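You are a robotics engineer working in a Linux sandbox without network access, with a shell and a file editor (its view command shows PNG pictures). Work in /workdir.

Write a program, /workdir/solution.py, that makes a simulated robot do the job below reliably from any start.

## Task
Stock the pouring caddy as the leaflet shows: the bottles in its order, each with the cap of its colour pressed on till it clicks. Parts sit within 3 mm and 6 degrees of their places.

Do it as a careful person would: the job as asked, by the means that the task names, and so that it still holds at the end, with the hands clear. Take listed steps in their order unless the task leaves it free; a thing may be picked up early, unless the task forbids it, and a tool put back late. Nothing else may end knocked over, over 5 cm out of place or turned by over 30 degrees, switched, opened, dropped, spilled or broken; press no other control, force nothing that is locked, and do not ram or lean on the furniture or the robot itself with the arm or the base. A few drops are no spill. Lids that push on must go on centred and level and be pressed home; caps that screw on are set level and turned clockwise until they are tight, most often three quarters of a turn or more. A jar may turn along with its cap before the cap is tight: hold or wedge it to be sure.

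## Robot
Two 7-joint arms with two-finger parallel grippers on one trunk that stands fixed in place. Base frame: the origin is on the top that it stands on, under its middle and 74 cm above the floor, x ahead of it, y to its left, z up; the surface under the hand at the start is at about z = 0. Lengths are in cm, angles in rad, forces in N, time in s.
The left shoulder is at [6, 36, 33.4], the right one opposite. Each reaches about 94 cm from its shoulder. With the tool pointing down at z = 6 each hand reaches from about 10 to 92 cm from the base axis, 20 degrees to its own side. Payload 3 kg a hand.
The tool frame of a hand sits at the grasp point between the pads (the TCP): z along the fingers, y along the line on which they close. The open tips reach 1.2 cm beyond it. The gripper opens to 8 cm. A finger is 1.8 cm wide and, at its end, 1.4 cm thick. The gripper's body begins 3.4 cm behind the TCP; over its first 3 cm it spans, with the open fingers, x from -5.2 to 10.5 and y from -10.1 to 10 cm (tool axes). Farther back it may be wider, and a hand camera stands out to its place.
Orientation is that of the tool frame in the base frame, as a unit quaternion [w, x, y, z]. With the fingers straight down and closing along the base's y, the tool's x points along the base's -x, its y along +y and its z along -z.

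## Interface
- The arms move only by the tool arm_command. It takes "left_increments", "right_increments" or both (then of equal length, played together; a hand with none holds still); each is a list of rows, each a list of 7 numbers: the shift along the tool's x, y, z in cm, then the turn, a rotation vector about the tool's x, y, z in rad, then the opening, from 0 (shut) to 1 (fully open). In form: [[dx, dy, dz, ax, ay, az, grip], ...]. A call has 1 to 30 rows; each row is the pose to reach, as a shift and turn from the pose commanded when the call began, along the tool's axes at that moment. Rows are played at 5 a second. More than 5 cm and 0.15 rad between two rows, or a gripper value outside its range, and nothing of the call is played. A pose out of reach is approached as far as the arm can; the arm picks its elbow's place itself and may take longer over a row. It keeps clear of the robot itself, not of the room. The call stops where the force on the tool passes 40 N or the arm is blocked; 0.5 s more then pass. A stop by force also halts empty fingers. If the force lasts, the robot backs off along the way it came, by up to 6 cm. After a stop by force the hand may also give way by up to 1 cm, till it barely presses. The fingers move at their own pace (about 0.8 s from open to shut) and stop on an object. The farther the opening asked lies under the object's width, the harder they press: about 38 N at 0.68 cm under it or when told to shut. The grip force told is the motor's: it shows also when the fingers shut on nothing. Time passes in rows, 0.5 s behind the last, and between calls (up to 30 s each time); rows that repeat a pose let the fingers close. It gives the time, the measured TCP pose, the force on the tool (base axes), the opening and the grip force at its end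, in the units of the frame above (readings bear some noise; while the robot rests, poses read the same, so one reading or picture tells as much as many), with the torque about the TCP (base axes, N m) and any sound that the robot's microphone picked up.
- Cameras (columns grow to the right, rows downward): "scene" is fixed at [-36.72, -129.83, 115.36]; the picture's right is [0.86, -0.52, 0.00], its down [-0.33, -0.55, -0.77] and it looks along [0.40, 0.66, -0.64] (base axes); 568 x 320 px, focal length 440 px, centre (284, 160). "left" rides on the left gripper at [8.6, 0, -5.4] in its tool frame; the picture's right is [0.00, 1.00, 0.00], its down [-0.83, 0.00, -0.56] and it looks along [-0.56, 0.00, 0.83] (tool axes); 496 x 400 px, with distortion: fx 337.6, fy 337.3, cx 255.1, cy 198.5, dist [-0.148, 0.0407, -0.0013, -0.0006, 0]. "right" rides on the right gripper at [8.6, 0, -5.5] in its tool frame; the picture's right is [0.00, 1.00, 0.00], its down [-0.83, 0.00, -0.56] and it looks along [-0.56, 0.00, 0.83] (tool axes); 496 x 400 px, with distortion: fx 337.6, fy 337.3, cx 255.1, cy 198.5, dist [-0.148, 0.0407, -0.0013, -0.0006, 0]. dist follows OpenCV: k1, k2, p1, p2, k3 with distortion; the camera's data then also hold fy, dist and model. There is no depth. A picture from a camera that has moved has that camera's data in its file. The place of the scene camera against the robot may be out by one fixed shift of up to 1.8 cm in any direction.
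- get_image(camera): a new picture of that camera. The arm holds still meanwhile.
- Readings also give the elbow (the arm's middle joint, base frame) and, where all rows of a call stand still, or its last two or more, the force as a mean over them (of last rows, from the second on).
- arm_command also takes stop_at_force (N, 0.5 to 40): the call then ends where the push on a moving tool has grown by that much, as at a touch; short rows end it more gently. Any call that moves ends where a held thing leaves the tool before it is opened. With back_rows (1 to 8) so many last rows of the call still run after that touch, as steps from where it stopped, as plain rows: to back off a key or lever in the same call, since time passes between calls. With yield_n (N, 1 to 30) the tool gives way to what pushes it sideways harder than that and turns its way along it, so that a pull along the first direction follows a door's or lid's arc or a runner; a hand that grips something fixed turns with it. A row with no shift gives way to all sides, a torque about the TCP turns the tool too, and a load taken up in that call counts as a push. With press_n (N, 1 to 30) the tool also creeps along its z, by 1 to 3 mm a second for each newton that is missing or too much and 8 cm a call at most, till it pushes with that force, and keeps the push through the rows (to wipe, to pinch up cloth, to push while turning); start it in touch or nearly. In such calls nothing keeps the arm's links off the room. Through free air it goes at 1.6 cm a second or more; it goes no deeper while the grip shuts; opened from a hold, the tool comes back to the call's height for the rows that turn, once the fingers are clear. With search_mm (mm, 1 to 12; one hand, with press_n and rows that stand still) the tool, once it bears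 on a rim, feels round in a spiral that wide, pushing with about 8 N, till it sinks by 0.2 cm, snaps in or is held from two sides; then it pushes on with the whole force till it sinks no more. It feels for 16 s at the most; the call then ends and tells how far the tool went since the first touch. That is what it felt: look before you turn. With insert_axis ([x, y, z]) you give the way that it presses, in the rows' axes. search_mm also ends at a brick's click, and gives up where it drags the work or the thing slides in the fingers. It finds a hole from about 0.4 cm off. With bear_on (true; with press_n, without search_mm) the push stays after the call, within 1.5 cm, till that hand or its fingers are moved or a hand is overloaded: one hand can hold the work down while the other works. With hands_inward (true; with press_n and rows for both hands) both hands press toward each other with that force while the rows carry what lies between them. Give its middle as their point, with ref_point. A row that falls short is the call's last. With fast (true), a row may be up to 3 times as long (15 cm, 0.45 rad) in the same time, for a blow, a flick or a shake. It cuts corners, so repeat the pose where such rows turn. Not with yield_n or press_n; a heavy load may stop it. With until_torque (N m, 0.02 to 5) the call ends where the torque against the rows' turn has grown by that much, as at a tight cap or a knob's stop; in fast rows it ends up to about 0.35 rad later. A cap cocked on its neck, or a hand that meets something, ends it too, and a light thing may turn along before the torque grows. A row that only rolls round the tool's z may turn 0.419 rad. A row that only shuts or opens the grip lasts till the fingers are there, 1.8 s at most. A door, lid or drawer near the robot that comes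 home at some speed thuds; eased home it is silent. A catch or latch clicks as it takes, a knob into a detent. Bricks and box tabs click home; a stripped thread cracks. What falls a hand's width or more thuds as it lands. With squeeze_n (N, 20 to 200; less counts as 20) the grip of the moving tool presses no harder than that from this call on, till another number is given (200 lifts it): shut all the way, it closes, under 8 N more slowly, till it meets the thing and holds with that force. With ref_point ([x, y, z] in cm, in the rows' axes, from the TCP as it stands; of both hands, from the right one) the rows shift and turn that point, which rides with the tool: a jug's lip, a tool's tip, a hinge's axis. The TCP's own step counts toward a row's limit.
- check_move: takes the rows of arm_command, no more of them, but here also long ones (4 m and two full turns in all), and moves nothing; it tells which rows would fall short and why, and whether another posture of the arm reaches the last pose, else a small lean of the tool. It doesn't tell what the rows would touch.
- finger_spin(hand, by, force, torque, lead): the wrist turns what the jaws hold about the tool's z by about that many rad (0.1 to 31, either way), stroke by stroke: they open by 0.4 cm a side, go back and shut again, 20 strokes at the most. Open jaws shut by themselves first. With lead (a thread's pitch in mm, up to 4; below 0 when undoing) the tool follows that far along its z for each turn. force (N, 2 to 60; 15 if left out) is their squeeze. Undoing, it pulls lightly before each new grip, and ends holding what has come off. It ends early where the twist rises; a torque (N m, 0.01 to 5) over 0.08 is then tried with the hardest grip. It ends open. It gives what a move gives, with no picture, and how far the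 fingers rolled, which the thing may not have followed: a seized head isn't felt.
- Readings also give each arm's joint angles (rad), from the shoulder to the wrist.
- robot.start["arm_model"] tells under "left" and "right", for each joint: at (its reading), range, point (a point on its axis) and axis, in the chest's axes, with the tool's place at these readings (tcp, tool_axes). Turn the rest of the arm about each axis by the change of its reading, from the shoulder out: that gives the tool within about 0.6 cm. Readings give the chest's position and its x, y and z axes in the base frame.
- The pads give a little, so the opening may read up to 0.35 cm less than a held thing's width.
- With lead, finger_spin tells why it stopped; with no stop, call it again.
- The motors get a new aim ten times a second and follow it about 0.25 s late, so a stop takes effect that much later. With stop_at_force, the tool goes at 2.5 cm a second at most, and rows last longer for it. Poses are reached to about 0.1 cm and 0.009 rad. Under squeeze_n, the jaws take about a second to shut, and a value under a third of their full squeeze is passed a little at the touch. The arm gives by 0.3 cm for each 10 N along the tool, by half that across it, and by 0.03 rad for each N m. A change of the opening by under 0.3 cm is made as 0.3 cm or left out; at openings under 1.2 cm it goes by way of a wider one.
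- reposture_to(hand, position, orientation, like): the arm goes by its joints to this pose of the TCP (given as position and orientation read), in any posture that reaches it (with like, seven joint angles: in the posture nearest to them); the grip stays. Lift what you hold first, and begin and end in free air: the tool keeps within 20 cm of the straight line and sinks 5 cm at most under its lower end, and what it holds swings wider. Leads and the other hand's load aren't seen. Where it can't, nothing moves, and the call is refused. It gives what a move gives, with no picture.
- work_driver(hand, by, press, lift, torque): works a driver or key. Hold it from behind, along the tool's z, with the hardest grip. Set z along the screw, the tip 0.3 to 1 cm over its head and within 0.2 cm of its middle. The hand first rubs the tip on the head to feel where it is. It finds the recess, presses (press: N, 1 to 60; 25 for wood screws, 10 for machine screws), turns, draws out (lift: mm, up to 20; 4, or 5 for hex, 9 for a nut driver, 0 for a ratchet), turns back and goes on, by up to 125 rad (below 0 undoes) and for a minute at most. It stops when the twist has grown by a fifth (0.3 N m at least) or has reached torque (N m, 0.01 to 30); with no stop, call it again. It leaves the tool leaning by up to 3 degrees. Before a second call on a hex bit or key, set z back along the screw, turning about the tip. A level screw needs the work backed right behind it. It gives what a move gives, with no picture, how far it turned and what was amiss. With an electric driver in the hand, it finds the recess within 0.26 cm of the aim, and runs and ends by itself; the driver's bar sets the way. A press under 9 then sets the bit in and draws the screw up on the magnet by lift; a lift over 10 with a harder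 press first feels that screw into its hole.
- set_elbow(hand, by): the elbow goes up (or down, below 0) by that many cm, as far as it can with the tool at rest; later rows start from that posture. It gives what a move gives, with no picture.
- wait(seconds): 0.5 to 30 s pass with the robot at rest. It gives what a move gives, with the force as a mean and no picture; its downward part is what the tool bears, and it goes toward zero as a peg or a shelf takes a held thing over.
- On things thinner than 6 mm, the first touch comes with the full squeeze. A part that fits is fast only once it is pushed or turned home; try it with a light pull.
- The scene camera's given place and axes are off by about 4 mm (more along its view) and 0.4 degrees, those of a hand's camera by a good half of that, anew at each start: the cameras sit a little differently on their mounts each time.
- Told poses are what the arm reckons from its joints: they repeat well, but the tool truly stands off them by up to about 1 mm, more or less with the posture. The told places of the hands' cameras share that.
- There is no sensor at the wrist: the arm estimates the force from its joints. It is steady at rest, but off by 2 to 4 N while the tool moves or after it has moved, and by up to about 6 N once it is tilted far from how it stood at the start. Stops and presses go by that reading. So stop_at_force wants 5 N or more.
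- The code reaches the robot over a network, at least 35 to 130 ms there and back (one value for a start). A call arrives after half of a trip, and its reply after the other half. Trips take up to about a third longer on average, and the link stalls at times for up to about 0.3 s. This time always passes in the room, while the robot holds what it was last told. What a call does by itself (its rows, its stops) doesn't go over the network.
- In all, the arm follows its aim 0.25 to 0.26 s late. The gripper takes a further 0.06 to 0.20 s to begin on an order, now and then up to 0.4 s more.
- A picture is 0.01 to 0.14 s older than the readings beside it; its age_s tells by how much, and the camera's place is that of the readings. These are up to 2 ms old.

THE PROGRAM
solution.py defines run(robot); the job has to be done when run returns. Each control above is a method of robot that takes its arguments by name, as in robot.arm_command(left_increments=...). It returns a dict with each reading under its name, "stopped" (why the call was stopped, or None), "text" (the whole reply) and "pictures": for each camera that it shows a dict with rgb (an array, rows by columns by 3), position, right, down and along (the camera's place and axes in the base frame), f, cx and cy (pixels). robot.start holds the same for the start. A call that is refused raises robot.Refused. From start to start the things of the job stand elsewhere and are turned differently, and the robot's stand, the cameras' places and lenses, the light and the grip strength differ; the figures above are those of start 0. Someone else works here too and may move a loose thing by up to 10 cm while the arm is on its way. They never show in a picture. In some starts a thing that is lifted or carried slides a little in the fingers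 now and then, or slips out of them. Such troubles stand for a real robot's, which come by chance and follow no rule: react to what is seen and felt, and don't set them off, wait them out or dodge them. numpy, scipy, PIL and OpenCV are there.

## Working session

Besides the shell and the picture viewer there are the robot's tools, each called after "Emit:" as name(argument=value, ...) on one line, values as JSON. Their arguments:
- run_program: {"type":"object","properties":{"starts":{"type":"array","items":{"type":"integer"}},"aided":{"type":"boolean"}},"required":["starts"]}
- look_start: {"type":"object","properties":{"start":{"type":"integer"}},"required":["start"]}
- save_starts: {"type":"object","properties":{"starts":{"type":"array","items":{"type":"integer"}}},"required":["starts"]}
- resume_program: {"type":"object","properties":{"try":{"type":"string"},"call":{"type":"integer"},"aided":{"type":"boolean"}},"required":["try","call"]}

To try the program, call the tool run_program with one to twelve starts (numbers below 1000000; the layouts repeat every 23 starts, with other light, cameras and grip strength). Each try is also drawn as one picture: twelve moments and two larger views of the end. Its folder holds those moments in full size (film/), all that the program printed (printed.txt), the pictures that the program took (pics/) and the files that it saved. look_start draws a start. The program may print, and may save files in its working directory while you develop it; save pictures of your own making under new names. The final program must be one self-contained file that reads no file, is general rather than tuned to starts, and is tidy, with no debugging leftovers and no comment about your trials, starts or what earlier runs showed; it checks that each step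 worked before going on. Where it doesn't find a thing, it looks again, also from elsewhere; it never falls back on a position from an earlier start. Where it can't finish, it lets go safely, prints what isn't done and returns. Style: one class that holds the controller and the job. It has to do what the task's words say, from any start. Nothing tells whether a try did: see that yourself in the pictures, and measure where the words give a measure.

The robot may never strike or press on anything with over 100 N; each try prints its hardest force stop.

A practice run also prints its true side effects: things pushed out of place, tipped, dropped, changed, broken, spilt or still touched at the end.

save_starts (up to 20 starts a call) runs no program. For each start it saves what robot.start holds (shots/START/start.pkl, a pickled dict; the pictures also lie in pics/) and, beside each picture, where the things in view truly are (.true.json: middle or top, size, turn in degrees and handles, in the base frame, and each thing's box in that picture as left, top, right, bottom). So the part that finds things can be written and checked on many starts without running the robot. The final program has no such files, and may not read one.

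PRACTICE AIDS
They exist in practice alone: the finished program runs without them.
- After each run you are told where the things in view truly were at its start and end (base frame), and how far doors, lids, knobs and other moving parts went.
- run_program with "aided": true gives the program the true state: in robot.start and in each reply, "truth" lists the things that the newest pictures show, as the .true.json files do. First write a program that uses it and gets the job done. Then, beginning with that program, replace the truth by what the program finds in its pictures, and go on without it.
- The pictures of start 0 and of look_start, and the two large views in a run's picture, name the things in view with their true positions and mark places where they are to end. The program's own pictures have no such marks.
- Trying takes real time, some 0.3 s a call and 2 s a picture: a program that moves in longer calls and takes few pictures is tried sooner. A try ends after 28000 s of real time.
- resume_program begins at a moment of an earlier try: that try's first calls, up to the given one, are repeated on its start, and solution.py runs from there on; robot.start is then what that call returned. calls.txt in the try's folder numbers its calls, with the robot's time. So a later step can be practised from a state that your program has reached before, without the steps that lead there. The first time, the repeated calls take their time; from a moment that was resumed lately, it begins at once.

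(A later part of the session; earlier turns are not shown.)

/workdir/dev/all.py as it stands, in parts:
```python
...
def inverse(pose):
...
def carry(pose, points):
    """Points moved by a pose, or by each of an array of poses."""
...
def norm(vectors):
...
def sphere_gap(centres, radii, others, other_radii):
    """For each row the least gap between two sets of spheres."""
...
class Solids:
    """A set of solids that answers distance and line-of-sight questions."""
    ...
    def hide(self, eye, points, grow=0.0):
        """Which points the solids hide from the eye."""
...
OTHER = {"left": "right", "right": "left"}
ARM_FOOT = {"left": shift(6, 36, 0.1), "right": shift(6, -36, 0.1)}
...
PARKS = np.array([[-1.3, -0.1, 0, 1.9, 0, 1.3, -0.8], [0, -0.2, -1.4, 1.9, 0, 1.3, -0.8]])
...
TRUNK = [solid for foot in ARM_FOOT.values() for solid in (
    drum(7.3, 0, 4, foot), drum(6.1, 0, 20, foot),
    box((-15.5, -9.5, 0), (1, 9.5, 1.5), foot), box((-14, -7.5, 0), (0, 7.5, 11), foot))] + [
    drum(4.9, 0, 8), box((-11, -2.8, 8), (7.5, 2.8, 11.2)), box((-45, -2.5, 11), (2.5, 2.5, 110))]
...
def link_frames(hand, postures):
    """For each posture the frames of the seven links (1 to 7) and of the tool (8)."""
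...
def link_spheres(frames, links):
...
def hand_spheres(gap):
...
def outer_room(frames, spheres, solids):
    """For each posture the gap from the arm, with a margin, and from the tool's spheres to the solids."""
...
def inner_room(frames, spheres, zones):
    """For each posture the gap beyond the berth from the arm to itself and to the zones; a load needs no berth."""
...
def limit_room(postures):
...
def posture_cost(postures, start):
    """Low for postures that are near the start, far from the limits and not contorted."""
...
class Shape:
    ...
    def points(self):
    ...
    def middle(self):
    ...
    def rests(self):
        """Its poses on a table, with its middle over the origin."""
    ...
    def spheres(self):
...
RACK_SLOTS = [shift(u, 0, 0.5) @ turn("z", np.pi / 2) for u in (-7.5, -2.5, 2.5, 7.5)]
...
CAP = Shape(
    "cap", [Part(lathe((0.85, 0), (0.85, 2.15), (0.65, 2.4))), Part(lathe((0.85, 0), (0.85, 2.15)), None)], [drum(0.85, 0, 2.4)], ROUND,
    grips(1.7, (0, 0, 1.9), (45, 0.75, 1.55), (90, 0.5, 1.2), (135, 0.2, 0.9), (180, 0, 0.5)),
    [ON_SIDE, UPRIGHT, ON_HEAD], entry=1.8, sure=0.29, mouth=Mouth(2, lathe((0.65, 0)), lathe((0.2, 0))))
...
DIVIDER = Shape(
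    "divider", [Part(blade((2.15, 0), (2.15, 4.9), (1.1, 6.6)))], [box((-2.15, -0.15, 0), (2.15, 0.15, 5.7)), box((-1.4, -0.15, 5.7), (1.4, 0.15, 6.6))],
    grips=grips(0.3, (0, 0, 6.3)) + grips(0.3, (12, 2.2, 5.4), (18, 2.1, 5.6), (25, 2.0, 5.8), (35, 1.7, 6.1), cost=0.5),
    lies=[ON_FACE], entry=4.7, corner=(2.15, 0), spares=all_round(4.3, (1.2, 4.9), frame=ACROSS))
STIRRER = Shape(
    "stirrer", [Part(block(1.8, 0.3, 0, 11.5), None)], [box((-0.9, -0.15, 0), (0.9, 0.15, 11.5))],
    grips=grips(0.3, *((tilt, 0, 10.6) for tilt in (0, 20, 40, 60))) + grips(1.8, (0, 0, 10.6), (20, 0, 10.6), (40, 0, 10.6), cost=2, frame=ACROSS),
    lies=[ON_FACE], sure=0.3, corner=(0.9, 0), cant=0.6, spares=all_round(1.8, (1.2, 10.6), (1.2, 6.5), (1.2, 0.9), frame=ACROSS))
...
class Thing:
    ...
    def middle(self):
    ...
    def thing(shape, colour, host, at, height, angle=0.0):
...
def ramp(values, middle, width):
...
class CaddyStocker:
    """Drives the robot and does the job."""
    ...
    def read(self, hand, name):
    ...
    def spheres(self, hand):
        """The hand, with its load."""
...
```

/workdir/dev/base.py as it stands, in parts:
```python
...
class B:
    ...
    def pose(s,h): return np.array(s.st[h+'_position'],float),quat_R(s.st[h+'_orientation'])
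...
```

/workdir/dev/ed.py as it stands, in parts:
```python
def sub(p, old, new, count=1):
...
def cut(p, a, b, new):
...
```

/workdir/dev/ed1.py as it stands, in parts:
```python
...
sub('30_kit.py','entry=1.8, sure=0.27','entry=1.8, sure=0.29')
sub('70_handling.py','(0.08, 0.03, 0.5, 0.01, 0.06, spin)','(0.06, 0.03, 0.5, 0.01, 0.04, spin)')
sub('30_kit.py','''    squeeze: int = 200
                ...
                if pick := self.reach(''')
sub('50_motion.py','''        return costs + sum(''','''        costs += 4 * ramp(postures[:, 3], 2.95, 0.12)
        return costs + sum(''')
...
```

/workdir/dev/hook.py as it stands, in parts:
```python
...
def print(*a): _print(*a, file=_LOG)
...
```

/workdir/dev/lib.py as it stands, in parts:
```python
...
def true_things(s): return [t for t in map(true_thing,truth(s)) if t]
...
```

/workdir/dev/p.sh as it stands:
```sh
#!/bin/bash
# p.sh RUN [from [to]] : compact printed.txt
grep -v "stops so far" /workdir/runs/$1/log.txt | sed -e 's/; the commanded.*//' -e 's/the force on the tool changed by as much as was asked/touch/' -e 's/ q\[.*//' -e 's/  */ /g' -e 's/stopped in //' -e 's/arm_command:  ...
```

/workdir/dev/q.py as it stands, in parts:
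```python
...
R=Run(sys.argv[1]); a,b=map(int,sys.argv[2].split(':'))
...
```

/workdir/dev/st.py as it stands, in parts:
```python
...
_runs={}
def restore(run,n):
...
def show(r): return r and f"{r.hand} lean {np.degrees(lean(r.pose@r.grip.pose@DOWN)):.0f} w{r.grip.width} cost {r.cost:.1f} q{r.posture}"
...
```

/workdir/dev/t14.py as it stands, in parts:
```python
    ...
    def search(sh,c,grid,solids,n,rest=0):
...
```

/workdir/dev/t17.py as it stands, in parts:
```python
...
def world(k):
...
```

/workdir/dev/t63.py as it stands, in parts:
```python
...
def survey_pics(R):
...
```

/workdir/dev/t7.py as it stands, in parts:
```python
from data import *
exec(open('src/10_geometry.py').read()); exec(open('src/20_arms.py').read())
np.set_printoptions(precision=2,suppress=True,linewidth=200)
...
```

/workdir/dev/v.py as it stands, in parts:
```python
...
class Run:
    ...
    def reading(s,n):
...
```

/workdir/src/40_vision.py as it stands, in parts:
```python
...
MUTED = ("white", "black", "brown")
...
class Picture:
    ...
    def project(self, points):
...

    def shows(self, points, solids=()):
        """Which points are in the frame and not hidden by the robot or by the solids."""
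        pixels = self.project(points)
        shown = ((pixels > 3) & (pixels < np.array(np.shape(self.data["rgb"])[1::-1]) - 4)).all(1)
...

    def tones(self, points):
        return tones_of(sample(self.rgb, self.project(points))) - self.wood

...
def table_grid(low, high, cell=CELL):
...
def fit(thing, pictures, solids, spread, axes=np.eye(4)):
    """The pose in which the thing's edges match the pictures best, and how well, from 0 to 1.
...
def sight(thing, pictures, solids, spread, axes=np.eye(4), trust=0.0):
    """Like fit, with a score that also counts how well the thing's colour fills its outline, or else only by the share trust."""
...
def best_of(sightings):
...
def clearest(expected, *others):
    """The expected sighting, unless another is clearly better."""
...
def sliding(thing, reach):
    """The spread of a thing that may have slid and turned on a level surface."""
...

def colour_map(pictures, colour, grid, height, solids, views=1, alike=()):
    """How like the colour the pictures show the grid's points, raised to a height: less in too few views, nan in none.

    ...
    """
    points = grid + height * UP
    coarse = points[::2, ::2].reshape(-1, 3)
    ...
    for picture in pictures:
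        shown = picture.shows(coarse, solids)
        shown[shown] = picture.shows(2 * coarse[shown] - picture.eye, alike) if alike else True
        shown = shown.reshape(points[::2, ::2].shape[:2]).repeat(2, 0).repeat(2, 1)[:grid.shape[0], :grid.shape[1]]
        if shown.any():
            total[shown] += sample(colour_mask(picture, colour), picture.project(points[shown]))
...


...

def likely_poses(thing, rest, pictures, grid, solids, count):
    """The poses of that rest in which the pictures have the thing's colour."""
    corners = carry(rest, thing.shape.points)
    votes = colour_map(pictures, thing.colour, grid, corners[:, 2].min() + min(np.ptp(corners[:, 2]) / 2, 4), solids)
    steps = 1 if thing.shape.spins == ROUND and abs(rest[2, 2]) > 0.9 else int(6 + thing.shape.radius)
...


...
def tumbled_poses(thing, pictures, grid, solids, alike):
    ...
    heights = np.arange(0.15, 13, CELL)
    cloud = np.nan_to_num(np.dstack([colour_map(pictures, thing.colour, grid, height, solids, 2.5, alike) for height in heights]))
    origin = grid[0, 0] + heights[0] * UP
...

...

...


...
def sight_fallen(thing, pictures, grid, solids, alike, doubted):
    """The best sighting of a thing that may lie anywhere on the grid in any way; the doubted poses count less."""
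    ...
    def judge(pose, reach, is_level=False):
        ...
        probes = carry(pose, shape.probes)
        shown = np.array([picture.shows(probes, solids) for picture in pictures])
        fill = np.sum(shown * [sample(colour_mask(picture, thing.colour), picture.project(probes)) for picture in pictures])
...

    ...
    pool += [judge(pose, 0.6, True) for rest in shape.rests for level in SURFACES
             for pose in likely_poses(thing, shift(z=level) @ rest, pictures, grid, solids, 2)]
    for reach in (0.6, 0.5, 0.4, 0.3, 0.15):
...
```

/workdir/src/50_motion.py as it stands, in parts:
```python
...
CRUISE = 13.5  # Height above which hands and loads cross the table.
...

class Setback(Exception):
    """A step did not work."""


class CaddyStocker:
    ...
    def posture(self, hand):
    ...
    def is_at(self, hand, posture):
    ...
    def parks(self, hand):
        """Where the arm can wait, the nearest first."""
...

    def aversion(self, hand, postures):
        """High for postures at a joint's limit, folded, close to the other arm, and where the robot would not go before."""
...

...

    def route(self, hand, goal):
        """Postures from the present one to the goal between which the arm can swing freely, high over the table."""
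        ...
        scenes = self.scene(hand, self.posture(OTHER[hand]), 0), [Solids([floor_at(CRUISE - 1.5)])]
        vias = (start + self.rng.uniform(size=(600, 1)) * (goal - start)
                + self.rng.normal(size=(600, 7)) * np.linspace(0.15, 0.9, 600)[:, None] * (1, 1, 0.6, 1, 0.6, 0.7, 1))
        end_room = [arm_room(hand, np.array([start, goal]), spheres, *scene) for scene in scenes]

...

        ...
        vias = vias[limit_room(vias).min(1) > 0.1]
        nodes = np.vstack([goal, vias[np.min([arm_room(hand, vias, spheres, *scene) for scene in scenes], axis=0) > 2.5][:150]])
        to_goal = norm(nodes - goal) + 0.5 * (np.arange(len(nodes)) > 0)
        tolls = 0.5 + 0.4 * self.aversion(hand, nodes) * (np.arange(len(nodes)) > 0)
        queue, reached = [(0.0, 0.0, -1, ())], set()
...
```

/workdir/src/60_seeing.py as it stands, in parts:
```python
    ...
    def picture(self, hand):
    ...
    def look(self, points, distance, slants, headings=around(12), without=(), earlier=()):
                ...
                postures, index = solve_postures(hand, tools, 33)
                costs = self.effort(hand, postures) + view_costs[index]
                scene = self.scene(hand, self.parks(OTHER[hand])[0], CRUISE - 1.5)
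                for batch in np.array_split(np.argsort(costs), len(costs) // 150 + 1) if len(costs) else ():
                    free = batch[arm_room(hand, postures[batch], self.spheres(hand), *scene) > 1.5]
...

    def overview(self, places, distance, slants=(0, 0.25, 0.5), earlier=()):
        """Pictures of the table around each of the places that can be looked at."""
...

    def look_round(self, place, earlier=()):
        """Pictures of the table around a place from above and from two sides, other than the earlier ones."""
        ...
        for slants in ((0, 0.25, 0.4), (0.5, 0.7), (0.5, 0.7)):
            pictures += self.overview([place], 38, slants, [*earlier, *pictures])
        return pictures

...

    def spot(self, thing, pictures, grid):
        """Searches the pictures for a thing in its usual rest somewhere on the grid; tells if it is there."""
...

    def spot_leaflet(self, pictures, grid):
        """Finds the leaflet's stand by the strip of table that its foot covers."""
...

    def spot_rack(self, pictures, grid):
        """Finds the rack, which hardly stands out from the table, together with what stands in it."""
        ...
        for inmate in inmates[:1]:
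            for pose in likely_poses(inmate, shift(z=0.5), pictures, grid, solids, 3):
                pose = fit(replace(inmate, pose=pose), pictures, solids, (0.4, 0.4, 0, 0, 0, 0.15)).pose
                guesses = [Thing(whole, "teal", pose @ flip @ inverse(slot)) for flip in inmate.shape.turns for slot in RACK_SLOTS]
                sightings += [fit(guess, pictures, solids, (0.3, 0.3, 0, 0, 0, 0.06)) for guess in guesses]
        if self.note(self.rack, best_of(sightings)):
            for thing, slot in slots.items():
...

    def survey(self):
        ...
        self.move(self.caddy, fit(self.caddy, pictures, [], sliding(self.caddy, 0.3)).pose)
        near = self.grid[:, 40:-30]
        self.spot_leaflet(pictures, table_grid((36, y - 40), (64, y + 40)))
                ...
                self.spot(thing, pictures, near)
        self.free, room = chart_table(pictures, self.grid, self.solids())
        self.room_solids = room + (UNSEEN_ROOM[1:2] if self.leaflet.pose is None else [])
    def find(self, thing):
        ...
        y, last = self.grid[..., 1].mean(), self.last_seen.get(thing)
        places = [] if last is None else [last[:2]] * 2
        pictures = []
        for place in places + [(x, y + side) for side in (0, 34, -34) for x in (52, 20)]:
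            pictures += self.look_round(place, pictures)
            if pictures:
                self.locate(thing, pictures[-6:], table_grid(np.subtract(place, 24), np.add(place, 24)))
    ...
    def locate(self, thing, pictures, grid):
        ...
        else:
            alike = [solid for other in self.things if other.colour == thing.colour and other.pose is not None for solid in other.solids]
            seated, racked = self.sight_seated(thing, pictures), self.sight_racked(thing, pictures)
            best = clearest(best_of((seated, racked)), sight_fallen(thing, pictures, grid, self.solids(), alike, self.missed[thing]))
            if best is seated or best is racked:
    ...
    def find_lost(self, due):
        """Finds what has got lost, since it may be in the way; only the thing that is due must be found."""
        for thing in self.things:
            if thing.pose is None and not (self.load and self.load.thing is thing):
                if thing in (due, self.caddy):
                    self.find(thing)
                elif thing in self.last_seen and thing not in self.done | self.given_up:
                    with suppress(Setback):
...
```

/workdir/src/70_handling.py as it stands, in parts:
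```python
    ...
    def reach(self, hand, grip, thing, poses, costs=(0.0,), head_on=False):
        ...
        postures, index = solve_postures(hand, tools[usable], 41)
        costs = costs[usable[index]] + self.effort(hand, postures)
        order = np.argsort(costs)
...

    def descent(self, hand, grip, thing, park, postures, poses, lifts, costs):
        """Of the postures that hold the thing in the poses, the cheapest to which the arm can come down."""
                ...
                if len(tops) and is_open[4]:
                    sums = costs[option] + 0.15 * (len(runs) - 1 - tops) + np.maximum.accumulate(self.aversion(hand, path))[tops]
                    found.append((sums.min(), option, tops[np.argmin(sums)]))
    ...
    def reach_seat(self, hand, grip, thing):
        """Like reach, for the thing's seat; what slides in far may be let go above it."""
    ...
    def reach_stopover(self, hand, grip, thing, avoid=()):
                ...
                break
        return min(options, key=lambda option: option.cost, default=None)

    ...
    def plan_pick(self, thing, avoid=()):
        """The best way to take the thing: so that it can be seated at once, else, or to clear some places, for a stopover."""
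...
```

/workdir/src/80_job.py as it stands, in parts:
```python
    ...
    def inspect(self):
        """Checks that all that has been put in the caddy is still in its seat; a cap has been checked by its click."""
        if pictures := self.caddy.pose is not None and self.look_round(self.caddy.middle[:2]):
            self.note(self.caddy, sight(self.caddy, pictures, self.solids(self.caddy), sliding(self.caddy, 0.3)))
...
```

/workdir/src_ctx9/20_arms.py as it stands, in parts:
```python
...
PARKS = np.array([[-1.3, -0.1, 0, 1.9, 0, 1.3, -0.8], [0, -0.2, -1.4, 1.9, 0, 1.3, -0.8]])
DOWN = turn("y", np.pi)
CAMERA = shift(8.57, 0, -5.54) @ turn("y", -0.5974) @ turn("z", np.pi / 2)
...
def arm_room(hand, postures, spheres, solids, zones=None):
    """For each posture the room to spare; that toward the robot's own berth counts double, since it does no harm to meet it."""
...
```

View /workdir/pics/m.png

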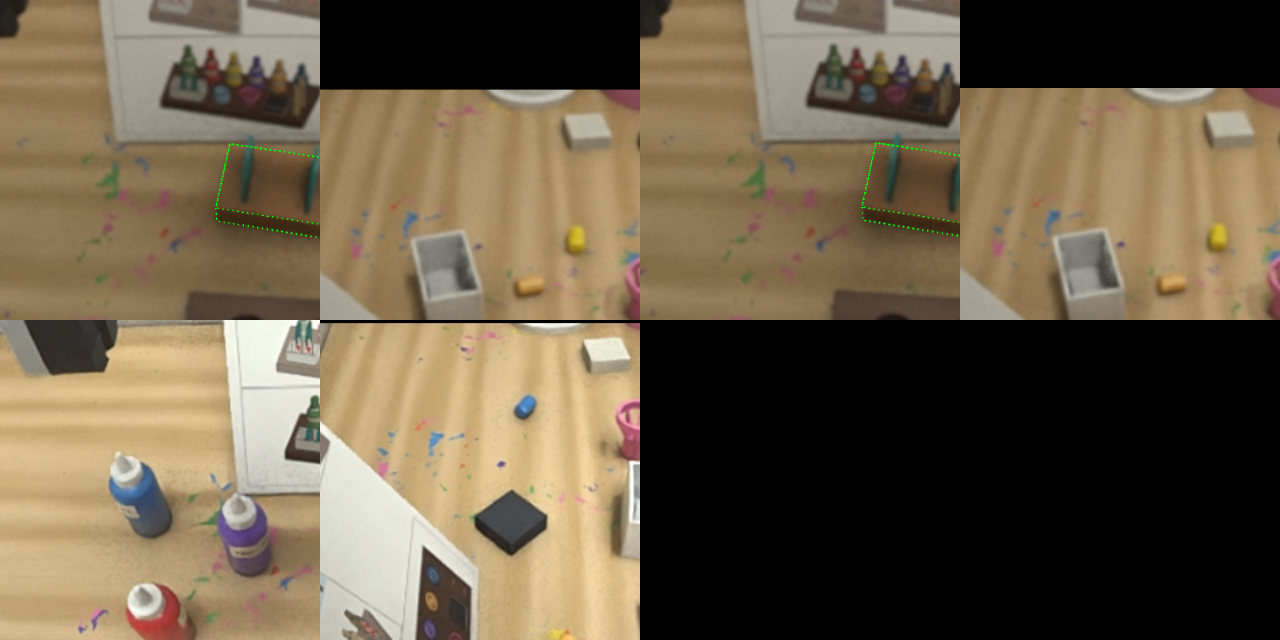

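```bash
cd /workdir/dev && export OMP_NUM_THREADS=1 OPENBLAS_NUM_THREADS=1 && cat > /tmp/e.py <<'EOF'
from ed import *
sub('60_seeing.py','''                guesses = [Thing(whole, "teal", pose @ flip @ inverse(slot)) for flip in inmate.shape.turns for slot in RACK_SLOTS]
                sightings += [fit(guess, pictures, solids, (0.3, 0.3, 0, 0, 0, 0.06)) for guess in guesses]
''','''                guesses = [pose @ flip @ inverse(twin.pose) for flip in inmate.shape.turns for twin in inmates if twin.shape is inmate.shape]
                sightings += [fit(Thing(whole, "teal", guess), pictures, solids, (0.3, 0.3, 0, 0, 0, 0.06)) for guess in guesses]
''')
cut('40_vision.py','    def shows(','    def tones(','''    def shows(self, points, solids=(), alike=()):
        """Which points are in the frame, not hidden by the robot or by the solids, and not in front of those alike in colour."""
        pixels = self.project(points)
        shown = ((pixels > 3) & (pixels < np.array(np.shape(self.data["rgb"])[1::-1]) - 4)).all(1)
        for hiders, grow, beyond in ((self.robot, 0.15, 0), (solids, -0.07, 0), (alike, 0.1, 1)):
            if len(hiders) and shown.any():
                shown[shown] = ~Solids(hiders).hide(self.eye, points[shown] + beyond * (points[shown] - self.eye), grow)
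        return shown

''')
cut('40_vision.py','def colour_map(','    points = grid + height','''def colour_map(pictures, colour, grid, height, solids, alike=(), views=1):
    """How like the colour the pictures show the grid's points, raised to a height: less in too few views, nan in none."""
''')
cut('40_vision.py','''        shown = picture.shows(coarse, solids)''','''        if shown.any():''','''        shown = picture.shows(coarse, solids, alike).reshape(points[::2, ::2].shape[:2])
        shown = shown.repeat(2, 0).repeat(2, 1)[:grid.shape[0], :grid.shape[1]]
''')
sub('40_vision.py','height, solids, 2.5, alike)','height, solids, alike, 2.5)')
sub('40_vision.py','def likely_poses(thing, rest, pictures, grid, solids, count):','def likely_poses(thing, rest, pictures, grid, solids, alike, count):')
sub('40_vision.py','/ 2, 4), solids)','/ 2, 4), solids, alike)')
sub('40_vision.py','pictures, grid, solids, 2)]','pictures, grid, solids, alike, 2)]')
sub('40_vision.py','shown = np.array([picture.shows(probes, solids) for picture in pictures])','shown = np.array([picture.shows(probes, solids, alike) for picture in pictures])')
sub('60_seeing.py','pictures, grid, solids, 3):','pictures, grid, solids, (), 3):')
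cut('60_seeing.py','    def spot(self','    def spot_leaflet','''    def alike(self, thing):
        """The solids of what has the same colour as the thing."""
        others = [other for other in self.things if other.colour != thing.colour or other is thing]
        return self.solids(*others) + (TRUNK if thing.colour in MUTED else [])

    def spot(self, thing, pictures, grid):
        """Searches the pictures for a thing in its usual rest somewhere on the grid; tells if it is clearly there."""
        solids = self.solids(thing)
        poses = likely_poses(thing, thing.shape.rests[0], pictures, grid, solids, self.alike(thing), 4)
        for reach in (0.7, 0.3):
            sightings = [sight(replace(thing, pose=pose), pictures, solids, sliding(replace(thing, pose=pose), reach)) for pose in poses]
            poses = [sighting.pose for sighting in sightings]
        if sightings:
            self.last_seen[thing] = best_of(sightings).pose[:3, 3]
        return self.note(thing, best_of(sightings))

''')
sub('60_seeing.py','''            alike = [solid for other in self.things if other.colour == thing.colour and other.pose is not None for solid in other.solids]
''','')
sub('60_seeing.py','''            best = clearest(best_of((seated, racked)), sight_fallen(thing, pictures, grid, self.solids(), alike, self.missed[thing]))''',
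'''            best = clearest(best_of((seated, racked)), sight_fallen(thing, pictures, grid, self.solids(), self.alike(thing), self.missed[thing]))''')
sub('60_seeing.py','near = self.grid[:, 40:-30]','near = self.grid[20:-25, 40:-30]')
sub('60_seeing.py','''        self.free, room = chart_table''','''        self.find_lost(self.caddy)
        self.free, room = chart_table''')
sub('60_seeing.py','''            if thing.pose is None and not (self.load''','''            if thing.pose is None and thing is not self.leaflet and not (self.load''')
sub('60_seeing.py','elif thing in self.last_seen and thing not in self.done','elif thing not in self.done')
EOF
PYTHONPATH=. python3 /tmp/e.py
cat > t67.py <<'EOF'
"whole survey offline"
from t63 import *
import time
G=CaddyStocker.spot_rack.__globals__
for d in sorted(glob.glob('/workdir/runs/014_*')+glob.glob('/workdir/runs/018_*'))[int(sys.argv[1])::2]:
    run=d.split('/')[-1]; R=Run(run); P=survey_pics(R); c=R.world([n for n in R.shots if n>min(R.states)][0]); y=c.caddy.middle[1]; grid=table_grid((-6,y-70),(80,y+70))[20:-25,40:-30]
    old={t:t.pose is not None and t.middle for t in c.stock}; low={}
    for t in c.things[3:]+[c.rack]: t.pose=t.base=None
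    note=c.note
    def nt(t,s,base=None): low[t]=s.score/t.shape.sure; return note(t,s,base)
    c.note=nt; t0=time.process_time(); c.spot_rack(P,grid)
    for t in sorted(c.stock, key=lambda thing: (thing.shape is CAP, -thing.shape.sure)):
        if t.shape not in (DIVIDER,STIRRER): c.spot(t,P,grid)
    T=true_things(int(run.split('start')[1])); bad=[]
    for t in c.stock:
        tr=[x.middle for x in T if x.shape is t.shape and (x.colour==t.colour or t.shape is STIRRER)] or ([old[t]] if old[t] is not False else [])
        if t.pose is None: bad.append(f'MISS {t}')
        elif tr and min(norm(t.middle-m) for m in tr)>0.7: bad.append(f'{t} off {min(norm(t.middle-m) for m in tr):.1f}')
    w=min(low,key=low.get); print(run,bad,f'lowest {w} {low[w]:.2f} cpu {time.process_time()-t0:.0f}')
EOF
python3 t67.py 0 > /tmp/a.txt & python3 t67.py 1; wait; cat /tmp/a.txt
```

```text
014_start1 [] lowest yellow cap 1.16 cpu 6
014_start11 [] lowest green cap 1.25 cpu 5
014_start3 [] lowest orange cap 1.45 cpu 5
014_start5 [] lowest pink strainer 1.86 cpu 5
014_start7 [] lowest orange bottle 1.52 cpu 5
014_start9 [] lowest sky measuring cup 1.22 cpu 6
018_start10 [] lowest blue bottle 1.51 cpu 5
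018_start14 [] lowest orange bottle 1.47 cpu 7
018_start2 [] lowest green bottle 1.66 cpu 5
018_start3 [] lowest orange cap 1.52 cpu 5
018_start7 [] lowest orange bottle 1.50 cpu 5
018_start9 [] lowest sky measuring cup 1.22 cpu 6
014_start0 [] lowest orange cap 1.40 cpu 5
014_start10 [] lowest blue bottle 1.43 cpu 5
014_start2 [] lowest green bottle 1.51 cpu 5
014_start4 [] lowest orange cap 1.79 cpu 5
014_start6 [] lowest blue bottle 1.63 cpu 5
014_start8 [] lowest black canvas 1.18 cpu 6
018_start0 [] lowest orange cap 1.34 cpu 5
018_start11 ['MISS green cap'] lowest green cap 0.89 cpu 6
018_start19 [] lowest orange cap 1.38 cpu 5
018_start22 [] lowest orange cap 1.50 cpu 6
018_start4 [] lowest orange cap 1.57 cpu 5
018_start8 [] lowest green cap 1.56 cpu 5
```

```bash
cd /workdir/dev && cat > /tmp/e.py <<'EOF'
from ed import *
sub('60_seeing.py','def look_round(self, place, earlier=()):','def look_round(self, place, distance, earlier=()):')
sub('60_seeing.py','self.overview([place], 38, slants','self.overview([place], distance, slants')
sub('60_seeing.py','''        places = [] if last is None else [last[:2]] * 2
        pictures = []
        for place in places + [(x, y + side) for side in (0, 34, -34) for x in (52, 20)]:
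            pictures += self.look_round(place, pictures)
''','''        places = [] if last is None else [(last[:2], 36), (last[:2], 28)]
        pictures = []
        for place, distance in places + [((x, y + side), 38) for side in (0, 34, -34) for x in (52, 20)]:
            pictures += self.look_round(place, distance, pictures)
''')
sub('80_job.py','self.look_round(self.caddy.middle[:2])','self.look_round(self.caddy.middle[:2], 38)')
EOF
PYTHONPATH=. python3 /tmp/e.py; cat b.sh q.py; awk '/^== \[5[0-9][0-9]\]/{f=1} f' ../runs/018_start14/log.txt | grep -v "resight\|settle\|edge at\|aim \|release\|TEXT" | cut -c1-200 | head -70
```

```text
#!/bin/bash
# b.sh RUN a b : brief log
W=${W:-135} /workdir/dev/p.sh $1 $2 $3 | grep -v "${X:-resight\|settle\|^==\|edge at\|TEXT\|neither\|release}" | sed 's/^ \[[0-9]*\] no pick/no pick/' | awk '!/^no pick/ || !s[$0]++' | uniq
"q.py RUN a:b : per-call joints, tcp and text"
from v import *
R=Run(sys.argv[1]); a,b=map(int,sys.argv[2].split(':'))
for n in range(a,b+1):
    nm,kw,r=R.log[n-R.first]
    if nm in('get_image','wait'): continue
    h=[x for x in HANDS if x+'_increments' in kw or kw.get('hand')==x][0]; rows=kw.get(h+'_increments',[])
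    if isinstance(r,str): print(n,h[0],'REFUSED',np.array(kw.get('like',0))); continue
    extra=[l[:150] for l in r['text'].split('\n') if not l.startswith(('left_','right_','clock','chest','stops so'))]
    print(n,h[0],nm[:4],len(rows) or np.array(kw['like']),np.array(r[h+'_position']).round(1),np.array(r[h+'_joint angles']),*extra)
== [514] t=824 real=989 blue cap
  [514] pick blue cap [38.   16.27  0.85] left lean 45 w1.7 cost 5.2 q[ 0.62  0.12 -0.38  2.5   0.77  1.16  0.46] cpu 0.2
  [524] put seat [ 36.11 -31.     9.1 ] cost 6.0 q[ 0.53  1.07  0.74  1.14  0.13  1.29 -1.85]
  [535] STOP arm_command: stopped in row 9 (left hand): touch
  [535] HEARD snap
== [538] t=862 real=1038 white split cup
  [538] pick white split cup [ 32.51 -42.55   2.5 ] left lean 0 w0.3 cost 2.4 q[ 1.05  1.07  0.44  0.83 -0.39  1.31 -1.21] cpu 0.3
  [539] REFUSED reposture_to it found no way there; nothing moved
  [542] SHORT [ 1.2  -0.49  0.74  0.04 -0.08  0.03] [ 0.76  1.33  1.22  0.83 -1.07  1.49 -1.1 ]
white split cup: the left arm falls short
== [542] t=867 real=1042 white split cup
  [542] pick white split cup [ 32.51 -42.55   2.5 ] left lean 0 w0.3 cost 3.1 q[ 0.84  1.29  1.13  0.78 -1.06  1.48 -1.06] cpu 0.6
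  [543] REFUSED reposture_to it found no way there; nothing moved
  [544] SHORT [ 1.22 -0.49  0.75  0.04 -0.08  0.03] [ 0.76  1.33  1.22  0.83 -1.07  1.49 -1.1 ]
white split cup: the left arm falls short
== [544] t=868 real=1044 white split cup
  [544] pick white split cup [ 32.51 -42.55   2.5 ] left lean 0 w0.3 cost 4.8 q[ 1.15  1.04  0.22  0.84 -0.2   1.28  1.87] cpu 1.1
  [545] REFUSED reposture_to it found no way there; nothing moved
  [546] SHORT [ 0.54  0.22 -0.12 -0.   -0.    0.19] [ 0.74  1.51  1.6   0.81 -1.46  1.63 -0.96]
white split cup: the left arm falls short
== [546] t=872 real=1047 white split cup
  [546] pick white split cup [ 32.51 -42.55   2.5 ] left lean 20 w0.3 cost 4.1 q[ 1.28  0.95 -0.2   1.01  0.55  1.19  1.5 ] cpu 1.1
  [558] put seat [26.97 -6.22  1.1 ] cost 5.0 q[ 1.06  0.07  0.14  2.41 -0.6   0.63 -1.39]
  [573] STOP arm_command: stopped in row 4 (left hand): touch
  [578] seated white split cup True [0.41 0.4  0.18] [-0.06  0.01  0.03 -0.03  0.07  0.14] white split cup err [-0.03 -0.    0.  ] tilt 0
== [578] t=920 real=1102 teal divider
  [578] pick teal divider [47.97  1.62  3.8 ] left lean 18 w0.3 cost 3.8 q[ 0.73  0.07 -0.03  2.47 -0.44  0.36 -2.24] cpu 0.8
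  [587] put seat [26.85 -7.5   2.4 ] cost 4.1 q[ 1.37 -0.01 -0.15  2.51 -0.54  0.62 -1.43]
  [606] seated teal divider True [0.65 0.48 0.37] [ 0.   -0.02  0.    0.12  0.    0.1 ] teal divider err [ 0.08  0.07 -0.1 ] tilt 0
== [606] t=957 real=1156 teal divider
  [606] pick teal divider [47.01 -3.36  3.8 ] left lean 18 w0.3 cost 3.9 q[ 0.84  0.14 -0.05  2.37 -0.44  0.41 -2.15] cpu 0.4
  [615] put seat [26.72 -4.94  2.4 ] cost 4.5 q[ 1.5  -0.08 -0.31  2.58 -0.58  0.61 -1.41]
  [633] seated teal divider True [0.61 0.48 0.27] [-0.   -0.01  0.    0.06 -0.    0.  ] teal divider err [-0.01  0.06 -0.1 ] tilt 0
== [633] t=992 real=1208 black canvas
  [633] pick black canvas [ 28.94 -54.37   0.9 ] right lean 20 w5 cost 4.0 q[ 1.45  1.02 -1.68  2.82  0.88  1.06  1.59] cpu 0.8
black canvas: the left arm cannot get out of the way
== [633] t=992 real=1221 black canvas
  [633] pick black canvas [ 28.94 -54.37   0.9 ] right lean 20 w5 cost 4.1 q[ 1.45  1.02 -1.68  2.82  0.88  1.06  1.59] cpu 0.7
  [648] put seat [ 28.18 -27.99   3.2 ] cost 7.7 q[ 1.45 -1.32 -1.43  2.86 -1.05  1.53 -2.08]
  [651] REFUSED reposture_to it found no way there; nothing moved
  [663] STOP arm_command: stopped in row 3 (right hand): touch
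  [664] STOP arm_command: stopped in row 2 (right hand): it sank and bears again, or is held from two sides
  [670] seated black canvas True [0.59 0.59 0.6 ] [ 0.06  0.08 -0.01  1.85  0.82 -0.78] black canvas err [-0.06 -0.01  0.1 ] tilt 0
== [670] t=1068 real=1315 pink strainer
  [670] pick pink strainer [ 52.93 -43.09   2.65] right lean 20 w4.8 cost 2.3 q[ 0.09  0.14 -0.33  2.26  0.35  1.02 -2.57] cpu 1.4
  [680] put seat [ 27.73 -21.22   1.6 ] cost 5.8 q[-1.39  1.33  1.82  2.79 -0.95  1.6  -2.07]
  [701] seated pink strainer True [0.53 0.52 0.06] [ 0.04 -0.02  0.03 -0.07  0.15 -0.  ] pink strainer err [-0.06  0.01 -0.05] tilt 0
== [701] t=1110 real=1374 sky measuring cup
  [701] pick sky measuring cup [ 46.76 -50.9    2.4 ] right lean 0 w3.8 cost 1.1 q[-0.38 -0.08  0.03  2.61  0.    0.62 -1.92] cpu 1.2
  [713] put seat [ 27.34 -14.4    1.6 ] cost 6.3 q[-0.09 -0.85  1.09  2.93  0.94  0.96  0.6 ]
  [735] seated sky measuring cup True [0.79 0.76 0.2 ] [ 0.09  0.08  0.01 -0.34  0.35  0.  ] sky measuring cup err [-0.13  0.12  0.  ] tilt 0
== [735] t=1157 real=1432 birch stirrer
  [735] pick birch stirrer [46.04 -8.25  6.25] left lean 0 w0.3 cost 1.6 q[ 0.91  0.24 -0.08  1.99  0.02  0.91  0.63] cpu 0.7
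  [749] put seat [ 30.09 -33.34   1.1 ] cost 3.0 q[ 0.92  0.79  0.44  1.36 -0.35  1.07 -0.1 ]
  [751] REFUSED reposture_to it found no way there; nothing moved
  [753] REFUSED reposture_to it found no way there; nothing moved
  [773] seated birch stirrer True [0.69 0.61 0.58] [ 0.06  0.04 -0.01  0.   -1.2   0.6 ] birch stirrer err [-0.08  0.08 -0.05] tilt 0
== [773] t=1214 real=1506 birch stirrer
  [773] pick birch stirrer [ 45.18 -13.08   6.25] left lean 0 w0.3 cost 0.7 q[ 0.8   0.33  0.1   1.86 -0.04  0.95  0.74] cpu 3.0
  [782] put seat [ 26.62 -33.54   1.1 ] cost 9.0 q[ 0.93  1.    0.59  1.1  -0.53  1.17 -0.01]
  [784] REFUSED reposture_to it found no way there; nothing moved
  [785] SHORT [ 0.66  2.18 -4.09  0.01 -0.06 -0.05] [ 0.62  1.17  1.16  1.15 -1.03  1.32  0.18]
birch stirrer: the left arm falls short
== [785] t=1234 real=1532 birch stirrer
  [785] put seat [ 26.62 -33.54   1.1 ] cost 10.5 q[ 0.86  1.05  0.73  1.1  -0.67  1.21 -3.1 ]
  [786] REFUSED reposture_to it found no way there; nothing moved
  [799] REFUSED reposture_to it found no way there; nothing moved
  [802] SHORT [ 1.76 -2.87 -6.94  0.04  0.12 -0.01] [ 0.67  1.25  1.29  1.02 -1.21  1.4  -3.  ]
birch stirrer: the left arm falls short
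== [802] t=1255 real=1565 birch stirrer
```

```bash
cd /workdir/dev && export OMP_NUM_THREADS=1 OPENBLAS_NUM_THREADS=1 && python3 q.py 018_start14 782:786 | cut -c1-330; cat > t68.py <<'EOF'
from v import *
import re
rows=[]
for d in sorted(glob.glob('/workdir/runs/01[4678]_*')):
    try: R=Run(d.split('/')[-1])
    except Exception: continue
    for i,(nm,kw,r) in enumerate(R.log):
        if nm=='arm_command' and isinstance(r,dict) and 'other arm' in r['text']:
            h='left' if 'left_increments' in kw else 'right'; q=np.array(r[h+'_joint angles']); o=np.array(r[OTHER[h]+'_joint angles'])
            F=link_frames(h,q); O=link_frames(OTHER[h],o); sp=hand_spheres(3)
            mine={k:link_spheres(F,[k]) for k in (3,4,5,6)}; mine['h']=(carry(F[:,8],sp[:,:3]),sp[:,3])
            best=min(((norm(c[0][:,None]-oc[0][None])-r_[:,None]-orr).min(),k,j,np.unravel_index((norm(c[0][:,None]-oc[0][None])-r_[:,None]-orr).argmin(),(len(r_),len(orr)))) for k,(c,r_) in mine.items() for j in (1,2,3) for oc,orr in [link_spheres(O,[j])])
            rows.append((round(best[0],1),str(best[1]),int(best[3][0]),best[2],int(best[3][1]),int(np.argmin(norm(PARKS-o))),d[-9:]))
print(sorted(set(rows)))
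EOF
python3 t68.py | sed 's/np.float64//g' | cut -c1-3000
```

```text
782 l arm_ 12 [ 45.2 -13.1  24.3] [ 0.79  0.33  0.12  1.87 -0.06  0.94  0.76] left joints allow a turn about the tool's z of: [4.887, -1.396]
783 l repo [ 0.69  0.78  0.72  1.29 -0.45  1.06  0.04] [ 34.3 -35.5  27.8] [ 0.68  0.79  0.73  1.28 -0.46  1.06  0.05]
784 l REFUSED [ 0.93  1.    0.59  1.1  -0.53  1.17 -0.01]
785 l arm_ 5 [ 30.  -36.9  19.7] [ 0.62  1.17  1.16  1.15 -1.03  1.32  0.18] left hand out of reach, approached as far as the arm can: row 4 (row 4: the arm would meet the other arm; short by 1.9 cm and 0.035 rad) left joints allow a turn about the tool's z of: [3.84, 0.0]
786 l REFUSED [ 0.67  0.81  0.83  0.67 -0.66  1.15 -3.29]
[((2.3), 'h', 25, 2, 0, 0, '8_start14'), ((2.5), 'h', 33, 2, 0, 0, '8_start14'), ((2.6), 'h', 33, 2, 0, 0, '8_start14'), ((2.7), 'h', 25, 2, 0, 0, '8_start14'), ((2.8), 'h', 33, 2, 0, 0, '8_start14'), ((4.3), 'h', 25, 1, 3, 1, '4_start11'), ((4.4), 'h', 6, 2, 0, 0, '8_start14'), ((4.6), 'h', 25, 1, 3, 1, '4_start11'), ((4.7), 'h', 46, 1, 0, 1, '14_start8'), ((5.1), 'h', 2, 2, 0, 0, '7_start15'), ((5.4), 'h', 2, 2, 0, 1, '4_start11'), ((5.8), 'h', 2, 2, 0, 1, '8_start11'), ((6.0), 'h', 0, 2, 0, 0, '16_start8'), ((7.7), 'h', 2, 2, 0, 0, '8_start14'), ((8.3), '6', 0, 2, 0, 0, '8_start14'), ((8.5), '6', 0, 2, 0, 0, '7_start15')]
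```

```bash
cd /workdir/dev && export OMP_NUM_THREADS=1 OPENBLAS_NUM_THREADS=1 && cat > /tmp/e.py <<'EOF'
from ed import *
cut('50_motion.py','    def aversion(','    def route(','''    def aversion(self, hand, postures, other):
        """High for postures at a joint's limit, folded, close to the other arm's shoulder, and where the robot would not go before."""
        wrists, shoulder = carry(link_frames(hand, postures)[:, 8], [(0, 0, -13)]), link_spheres(link_frames(OTHER[hand], other), (1, 2))
        costs = 4 * ramp(-sphere_gap(wrists, np.array([12]), *shoulder), -2.5, 5) + 4 * np.exp(-limit_room(postures) / 0.04).sum(1)
        costs += 4 * ramp(postures[:, 3], 2.95, 0.12) + 2 * ramp(-postures[:, 5], -0.2, 0.5) * ramp(np.abs(postures[:, 4]), 1.1, 0.6)
        return costs + sum(4 * (np.abs(postures - shunned).max(1) < 0.4) for shunned in self.shunned[hand])

    def effort(self, hand, postures, park):
        """The cost of going to each posture, with the other arm parked there."""
        return posture_cost(postures, self.posture(hand)) + self.aversion(hand, postures, park) + 0.5 * (not self.is_at(OTHER[hand], park))

''')
sub('50_motion.py','self.aversion(hand, nodes)','self.aversion(hand, nodes, self.posture(OTHER[hand]))')
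sub('60_seeing.py','''                costs = self.effort(hand, postures) + view_costs[index]
                scene = self.scene(hand, self.parks(OTHER[hand])[0], CRUISE - 1.5)
''','''                park = self.parks(OTHER[hand])[0]
                costs, scene = self.effort(hand, postures, park) + view_costs[index], self.scene(hand, park, CRUISE - 1.5)
''')
cut('70_handling.py','''        costs = costs[usable[index]] + self.effort''','    def descent(','''        is_near_other, options = norm((poses[0] - ARM_FOOT[OTHER[hand]])[:2, 3]) < 36, []
        for park in self.parks(OTHER[hand]):
            if len(postures) and (is_near_other or not options):
                totals = costs[usable[index]] + self.effort(hand, postures, park)
                order = np.argsort(totals)
                best = np.r_[order[:300], order[300::len(order) // 400 + 1]]
                chosen = usable[index[best]]
                options += filter(None, [self.descent(hand, grip, thing, park, postures[best], poses[chosen], lifts[chosen], totals[best])])
        return cheapest(options)

''')
sub('70_handling.py','self.aversion(hand, path)','self.aversion(hand, path, park)')
sub('70_handling.py','return min(options, key=lambda option: option.cost, default=None)','return cheapest(options)')
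sub('50_motion.py','''class Setback(Exception):''','''def cheapest(reaches):
    return min(reaches, key=lambda reach: reach.cost, default=None)


class Setback(Exception):''')
EOF
PYTHONPATH=. python3 /tmp/e.py; python3 - <<'EOF'
from st import *
c=restore('018_start14',773); t=c.stock[19]; p=c.plan_pick(t); print(show(p),p.park); s=c.reach_seat(p.hand,p.grip,t); print(show(s),s.park)
c=restore('018_start14',538); t=c.stock[12]; p=c.plan_pick(t); print(show(p),p.park); s=c.reach_seat(p.hand,p.grip,t); print(show(s),s.park)
c=restore('018_start14',633); t=c.stock[15]; print(c.posture('left'),c.posture('right'))
for i in range(6):
    for p in PARKS:
        try: print(len(c.route('left',p)),end=' ')
        except Setback as e: print('fail',end=' ')
EOF
cat ../runs/018_*/log.txt | grep -c "no free way\|out of the way\|strays"
```

```text
left lean 0 w0.3 cost 0.7 q[ 0.8   0.33  0.1   1.86 -0.04  0.95  0.74] [-1.3 -0.1  0.   1.9  0.   1.3 -0.8]
left lean 0 w0.3 cost 4.6 q[ 0.81  0.75  0.67  1.35 -0.47  1.2   0.01] [ 0.  -0.2 -1.4  1.9  0.   1.3 -0.8]
left lean 0 w0.3 cost 2.0 q[ 1.05  1.07  0.44  0.83 -0.39  1.31 -1.21] [ 0.  -0.2 -1.4  1.9  0.   1.3 -0.8]
left lean 0 w0.3 cost 2.1 q[ 1.19  0.1  -0.05  2.37  0.01  0.68  1.19] [-1.3 -0.1  0.   1.9  0.   1.3 -0.8]
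[ 1.42 -0.07 -0.22  2.58 -0.59  0.62 -1.4 ] [-1.18 -0.1  -0.12  1.9  -0.01  1.29 -0.79]
4 4 4 fail 4 fail 4 4 4 fail 3 4 27
```

```bash
cd /workdir/dev && export OMP_NUM_THREADS=1 OPENBLAS_NUM_THREADS=1 && cat > t69.py <<'EOF'
from st import *
import re
cases=[]
for d in sorted(glob.glob('/workdir/runs/018_*')):
    run=d.split('/')[-1]; L=open(d+'/log.txt').read().split('\n'); q=None; seen=set()
    for k,l in enumerate(L):
        if m:=re.search(r' q\[([^\]]*)\]',l): q=np.array(m[1].split(),float); load=' put ' in l
        if m:=re.search(r'no free way for the (\w+) arm|the (\w+) arm cannot get',l):
            n=int(re.search(r'\[(\d+)\]',next(x for x in L[k:] if x.startswith('==')))[1])
            if n in seen: continue
            seen.add(n); c=restore(run,n); c.reading.update(_runs[run].reading(n)) if 0 else None
            import st; c.reading.update(st._runs[run].reading(n)); h=m[1] or m[2]
            cases.append((run,n,c,h,q if m[1] else c.parks(h)[0]))
tot=0;t0=time.process_time()
for run,n,c,h,q in cases:
    r=[]
    for i in range(6):
        try: r.append(len(c.route(h,q)))
        except Setback: r.append(0)
    tot+=r.count(0); print(run[4:],n,r,end='; ')
print('fails',tot,'cpu',time.process_time()-t0)
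EOF
python3 t69.py
```

```text
start0 562 [3, 4, 4, 4, 4, 4]; start0 1209 [0, 4, 0, 5, 0, 0]; start14 131 [0, 0, 0, 0, 0, 0]; start14 633 [0, 4, 0, 0, 0, 0]; start14 805 [0, 0, 0, 0, 0, 0]; start14 825 [0, 0, 0, 0, 0, 0]; start2 687 [0, 0, 4, 0, 0, 0]; start3 667 [0, 4, 4, 4, 0, 5]; start7 599 [0, 3, 3, 3, 0, 3]; start9 735 [3, 3, 3, 3, 3, 3]; fails 36 cpu 142.41944861
```

```bash
cd /workdir/dev && export OMP_NUM_THREADS=1 OPENBLAS_NUM_THREADS=1 && sed -e '/^tot=0/,$d' t69.py > t69a.py && cat > t70.py <<'EOF'
from t69a import *
for run,n,c,h,q in cases:
    s=c.posture(h); sp=c.spheres(h); S=c.scene(h,c.posture(OTHER[h]),0); F=link_frames(h,np.array([s,q]))
    print(run[4:],n,h[0],s.round(1),q.round(1),'tcp',F[:,8,:3,3].round().astype(int).tolist(),'outer',outer_room(F,sp,S[0]).round(1),'inner',inner_room(F,sp,S[1]).round(1),'park',np.argmin(norm(PARKS-c.posture(OTHER[h]))))
EOF
python3 t70.py
```

```text
start0 562 l [ 0.2  0.3  0.   2.2 -0.4  1.3 -0.3] [ 0.  -0.2 -1.4  1.9  0.   1.3 -0.8] tcp [[46, 32, 15], [14, 90, 41]] outer [4.2 2.5] inner [5. 5.] park 1
start0 1209 l [ 0.5 -0.   0.2  2.4  0.2  0.8 -1.5] [ 0.  -0.2 -1.4  1.9  0.   1.3 -0.8] tcp [[43, 3, 24], [14, 90, 41]] outer [4.2 2.5] inner [5. 5.] park 1
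start14 131 l [-0.  -0.2 -1.4  1.9  0.   1.3 -0.8] [ 1.   0.1 -0.7  2.3  0.1  0.8 -0.3] tcp [[14, 90, 41], [56, 20, 22]] outer [2.6 4.2] inner [5. 5.] park 1
start14 633 l [ 1.4 -0.1 -0.2  2.6 -0.6  0.6 -1.4] [ 0.  -0.2 -1.4  1.9  0.   1.3 -0.8] tcp [[25, -5, 19], [14, 90, 41]] outer [4.2 2.5] inner [5. 5.] park 0
start14 805 l [ 0.6  1.3  1.4  1.1 -1.4  1.5 -2.9] [-2.4 -1.2 -2.   1.1 -1.1  1.4 -3. ] tcp [[32, -37, 22], [28, -38, 15]] outer [2.8 2.9] inner [1.1 1.4] park 0
start14 825 l [ 0.  -0.4  0.5  2.7  0.3  0.9  0.3] [-2.4 -1.2 -2.   1.1 -1.1  1.4 -3. ] tcp [[38, 16, 24], [28, -38, 15]] outer [4.2 2.9] inner [5.  1.4] park 0
start2 687 l [ 0.5 -0.8 -1.   2.9 -0.7  1.3 -2.7] [ 2.4  0.3 -1.2  2.8 -2.2 -0.4 -2.2] tcp [[28, 45, 19], [8, 12, 8]] outer [4.2 1.8] inner [4.7 3.4] park 0
start3 667 r [-1.3 -0.1 -0.   1.9  0.   1.3 -0.8] [-0.1  0.6  1.1  2.2 -0.7  0.8  0.3] tcp [[21, -88, 45], [34, 9, 15]] outer [4.2 4.2] inner [5. 5.] park 1
start7 599 l [-0.8 -0.1 -0.   2.6  0.   0.6 -3.2] [-0.6  0.2  1.3  2.7  2.6 -0.4 -2. ] tcp [[35, 67, 19], [26, 22, 11]] outer [4.2 4.2] inner [5. 5.] park 0
start9 735 l [ 1.1 -0.2 -0.4  2.6 -0.1  0.6  0.3] [ 1.4  0.3 -2.1  2.8 -2.6 -0.5  1.7] tcp [[38, 9, 19], [23, 46, 14]] outer [4.2 4.2] inner [5. 1.] park 1
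```

```bash
cd /workdir/dev && export OMP_NUM_THREADS=1 OPENBLAS_NUM_THREADS=1 && cat > /tmp/e.py <<'EOF'
from ed import *
cut('50_motion.py','''        vias = (start + self.rng''','''        end_room =''','''        vias = start + self.rng.uniform(size=(900, 1)) * (goal - start)
        vias += self.rng.uniform(-0.7, 1, (900, 1)).clip(0) * (DRAWN_IN - vias) * (DRAWN_IN != 0)
        vias += self.rng.normal(size=(900, 7)) * np.linspace(0.15, 1.0, 900)[:, None] * (1, 0.8, 0.6, 0.8, 0.6, 0.7, 1)
''')
sub('50_motion.py','''        nodes = np.vstack([goal, vias[np.min([arm_room(hand, vias, spheres, *scene) for scene in scenes], axis=0) > 2.5][:150]])
''','''        vias = vias[np.min([arm_room(hand, vias, spheres, *scene) for scene in scenes], axis=0) > 2.5]
        nodes = np.vstack([goal, vias[::len(vias) // 120 + 1]])
''')
sub('20_arms.py','''DOWN = turn''','''DRAWN_IN = np.array([0, -0.25, 0, 2.3, 0, 1.2, 0])  # The hand is high and near, whichever way the arm points.
DOWN = turn''')
EOF
PYTHONPATH=. python3 /tmp/e.py; python3 t69.py
```

```text
start0 562 [4, 3, 4, 0, 4, 4]; start0 1209 [5, 4, 4, 3, 4, 4]; start14 131 [4, 4, 4, 0, 4, 4]; start14 633 [5, 4, 3, 3, 4, 4]; start14 805 [0, 0, 0, 0, 0, 0]; start14 825 [0, 0, 0, 0, 0, 0]; start2 687 [3, 0, 0, 0, 0, 3]; start3 667 [3, 3, 4, 4, 5, 4]; start7 599 [0, 0, 3, 0, 3, 0]; start9 735 [4, 3, 3, 4, 3, 4]; fails 22 cpu 92.07041397900001
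```

```bash
cd /workdir/dev && export OMP_NUM_THREADS=1 OPENBLAS_NUM_THREADS=1 && W=190 X="TEXT" bash b.sh 018_start4 685 760 | head -50; cat f.py
```

```text
 [686] resight teal divider 0.72 d [-0.01 0.02 -0. 0.02 -0.02 0.26]
 [687] settle x0 miss [0.04 -0.04 -0.06] rot [-0.09 0.05 0.17] teal divider err [-0.13 -0.05 -0. ] tilt 0
 [689] put seat [28.07 36.96 4.4 ] cost 7.9
 [690] REFUSED reposture_to it found no way there; nothing moved
 [696] STOP row 3 (right hand): the held thing left the tool
 [696] HEARD thud
teal divider: row 3 (right hand): the held thing left the tool
== [698] t=1035 real=1218 teal divider
 [713] resight teal divider 0.02 d [0.02 0. -0. -0.16 0.05 0.01]
 [713] locate teal divider [0.02 0.69] [36.9 48.47 0.15] lean 90 level True base None teal divider err [-0. -0.03 -0.05] tilt 90 cpu 6
 [713] pick teal divider [36.9 48.47 0.15] left lean 15 w4.3 cost 5.9
 [716] resight teal divider 0.67 d [-0.02 0. -0. 0. 0.03 0. ]
 [719] resight teal divider 0.66 d [0.02 0. -0.06 -0. -0.1 -0. ]
 [720] STOP row 9 (left hand): the force on the tool passed its limit at 40 N (the readings are from after the stop)
 [720] settle x0 miss [0.02 -0.04 -0.12] rot [-0.03 0.05 -0.19] teal divider err [-0. -0.1 -0.05] tilt 90
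 [722] STOP row 2 (left hand): the held thing left the tool
teal divider: the teal divider is not in the fingers
== [725] t=1082 real=1269 teal divider
 [737] resight teal divider 0.01 d [-0.02 0.01 -0. -0.43 -0.07 -0. ]
 [737] locate teal divider [0.01 0.75] [36.88 48.32 0.15] lean 90 level True base None teal divider err [-0.02 0.02 -0.05] tilt 90 cpu 6
 [737] pick teal divider [36.88 48.32 0.15] left lean 15 w4.3 cost 7.2
 [748] resight teal divider 0.67 d [-0.06 0. 0.02 0. 0.07 0. ]
 [751] resight teal divider 0.68 d [0.07 -0. -0.07 -0. -0.08 -0. ]
 [752] STOP row 9 (left hand): touch
 [752] settle x0 miss [0.04 -0.04 -0.08] rot [0.08 -0.04 0.03] teal divider err [-0. -0.03 -0.05] tilt 90
 [754] STOP row 2 (left hand): the held thing left the tool
teal divider: the teal divider is not in the fingers
== [757] t=1150 real=1348 teal divider
"f.py RUN a:b : per-call force"
from v import *
R=Run(sys.argv[1]); a,b=map(int,sys.argv[2].split(':')); h=sys.argv[3]
for n in range(a,b+1):
    nm,kw,r=R.log[n-R.first]
    if nm=='get_image' or isinstance(r,str): continue
    print(n,nm[:4],np.array(r[h+'_position']),'F',np.array(r[h+'_wrist_force']).round(1),'T',np.array(r[h+'_torque']),'gap',r[h+'_finger_gap'],(r['stopped'] or '')[:30])
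```

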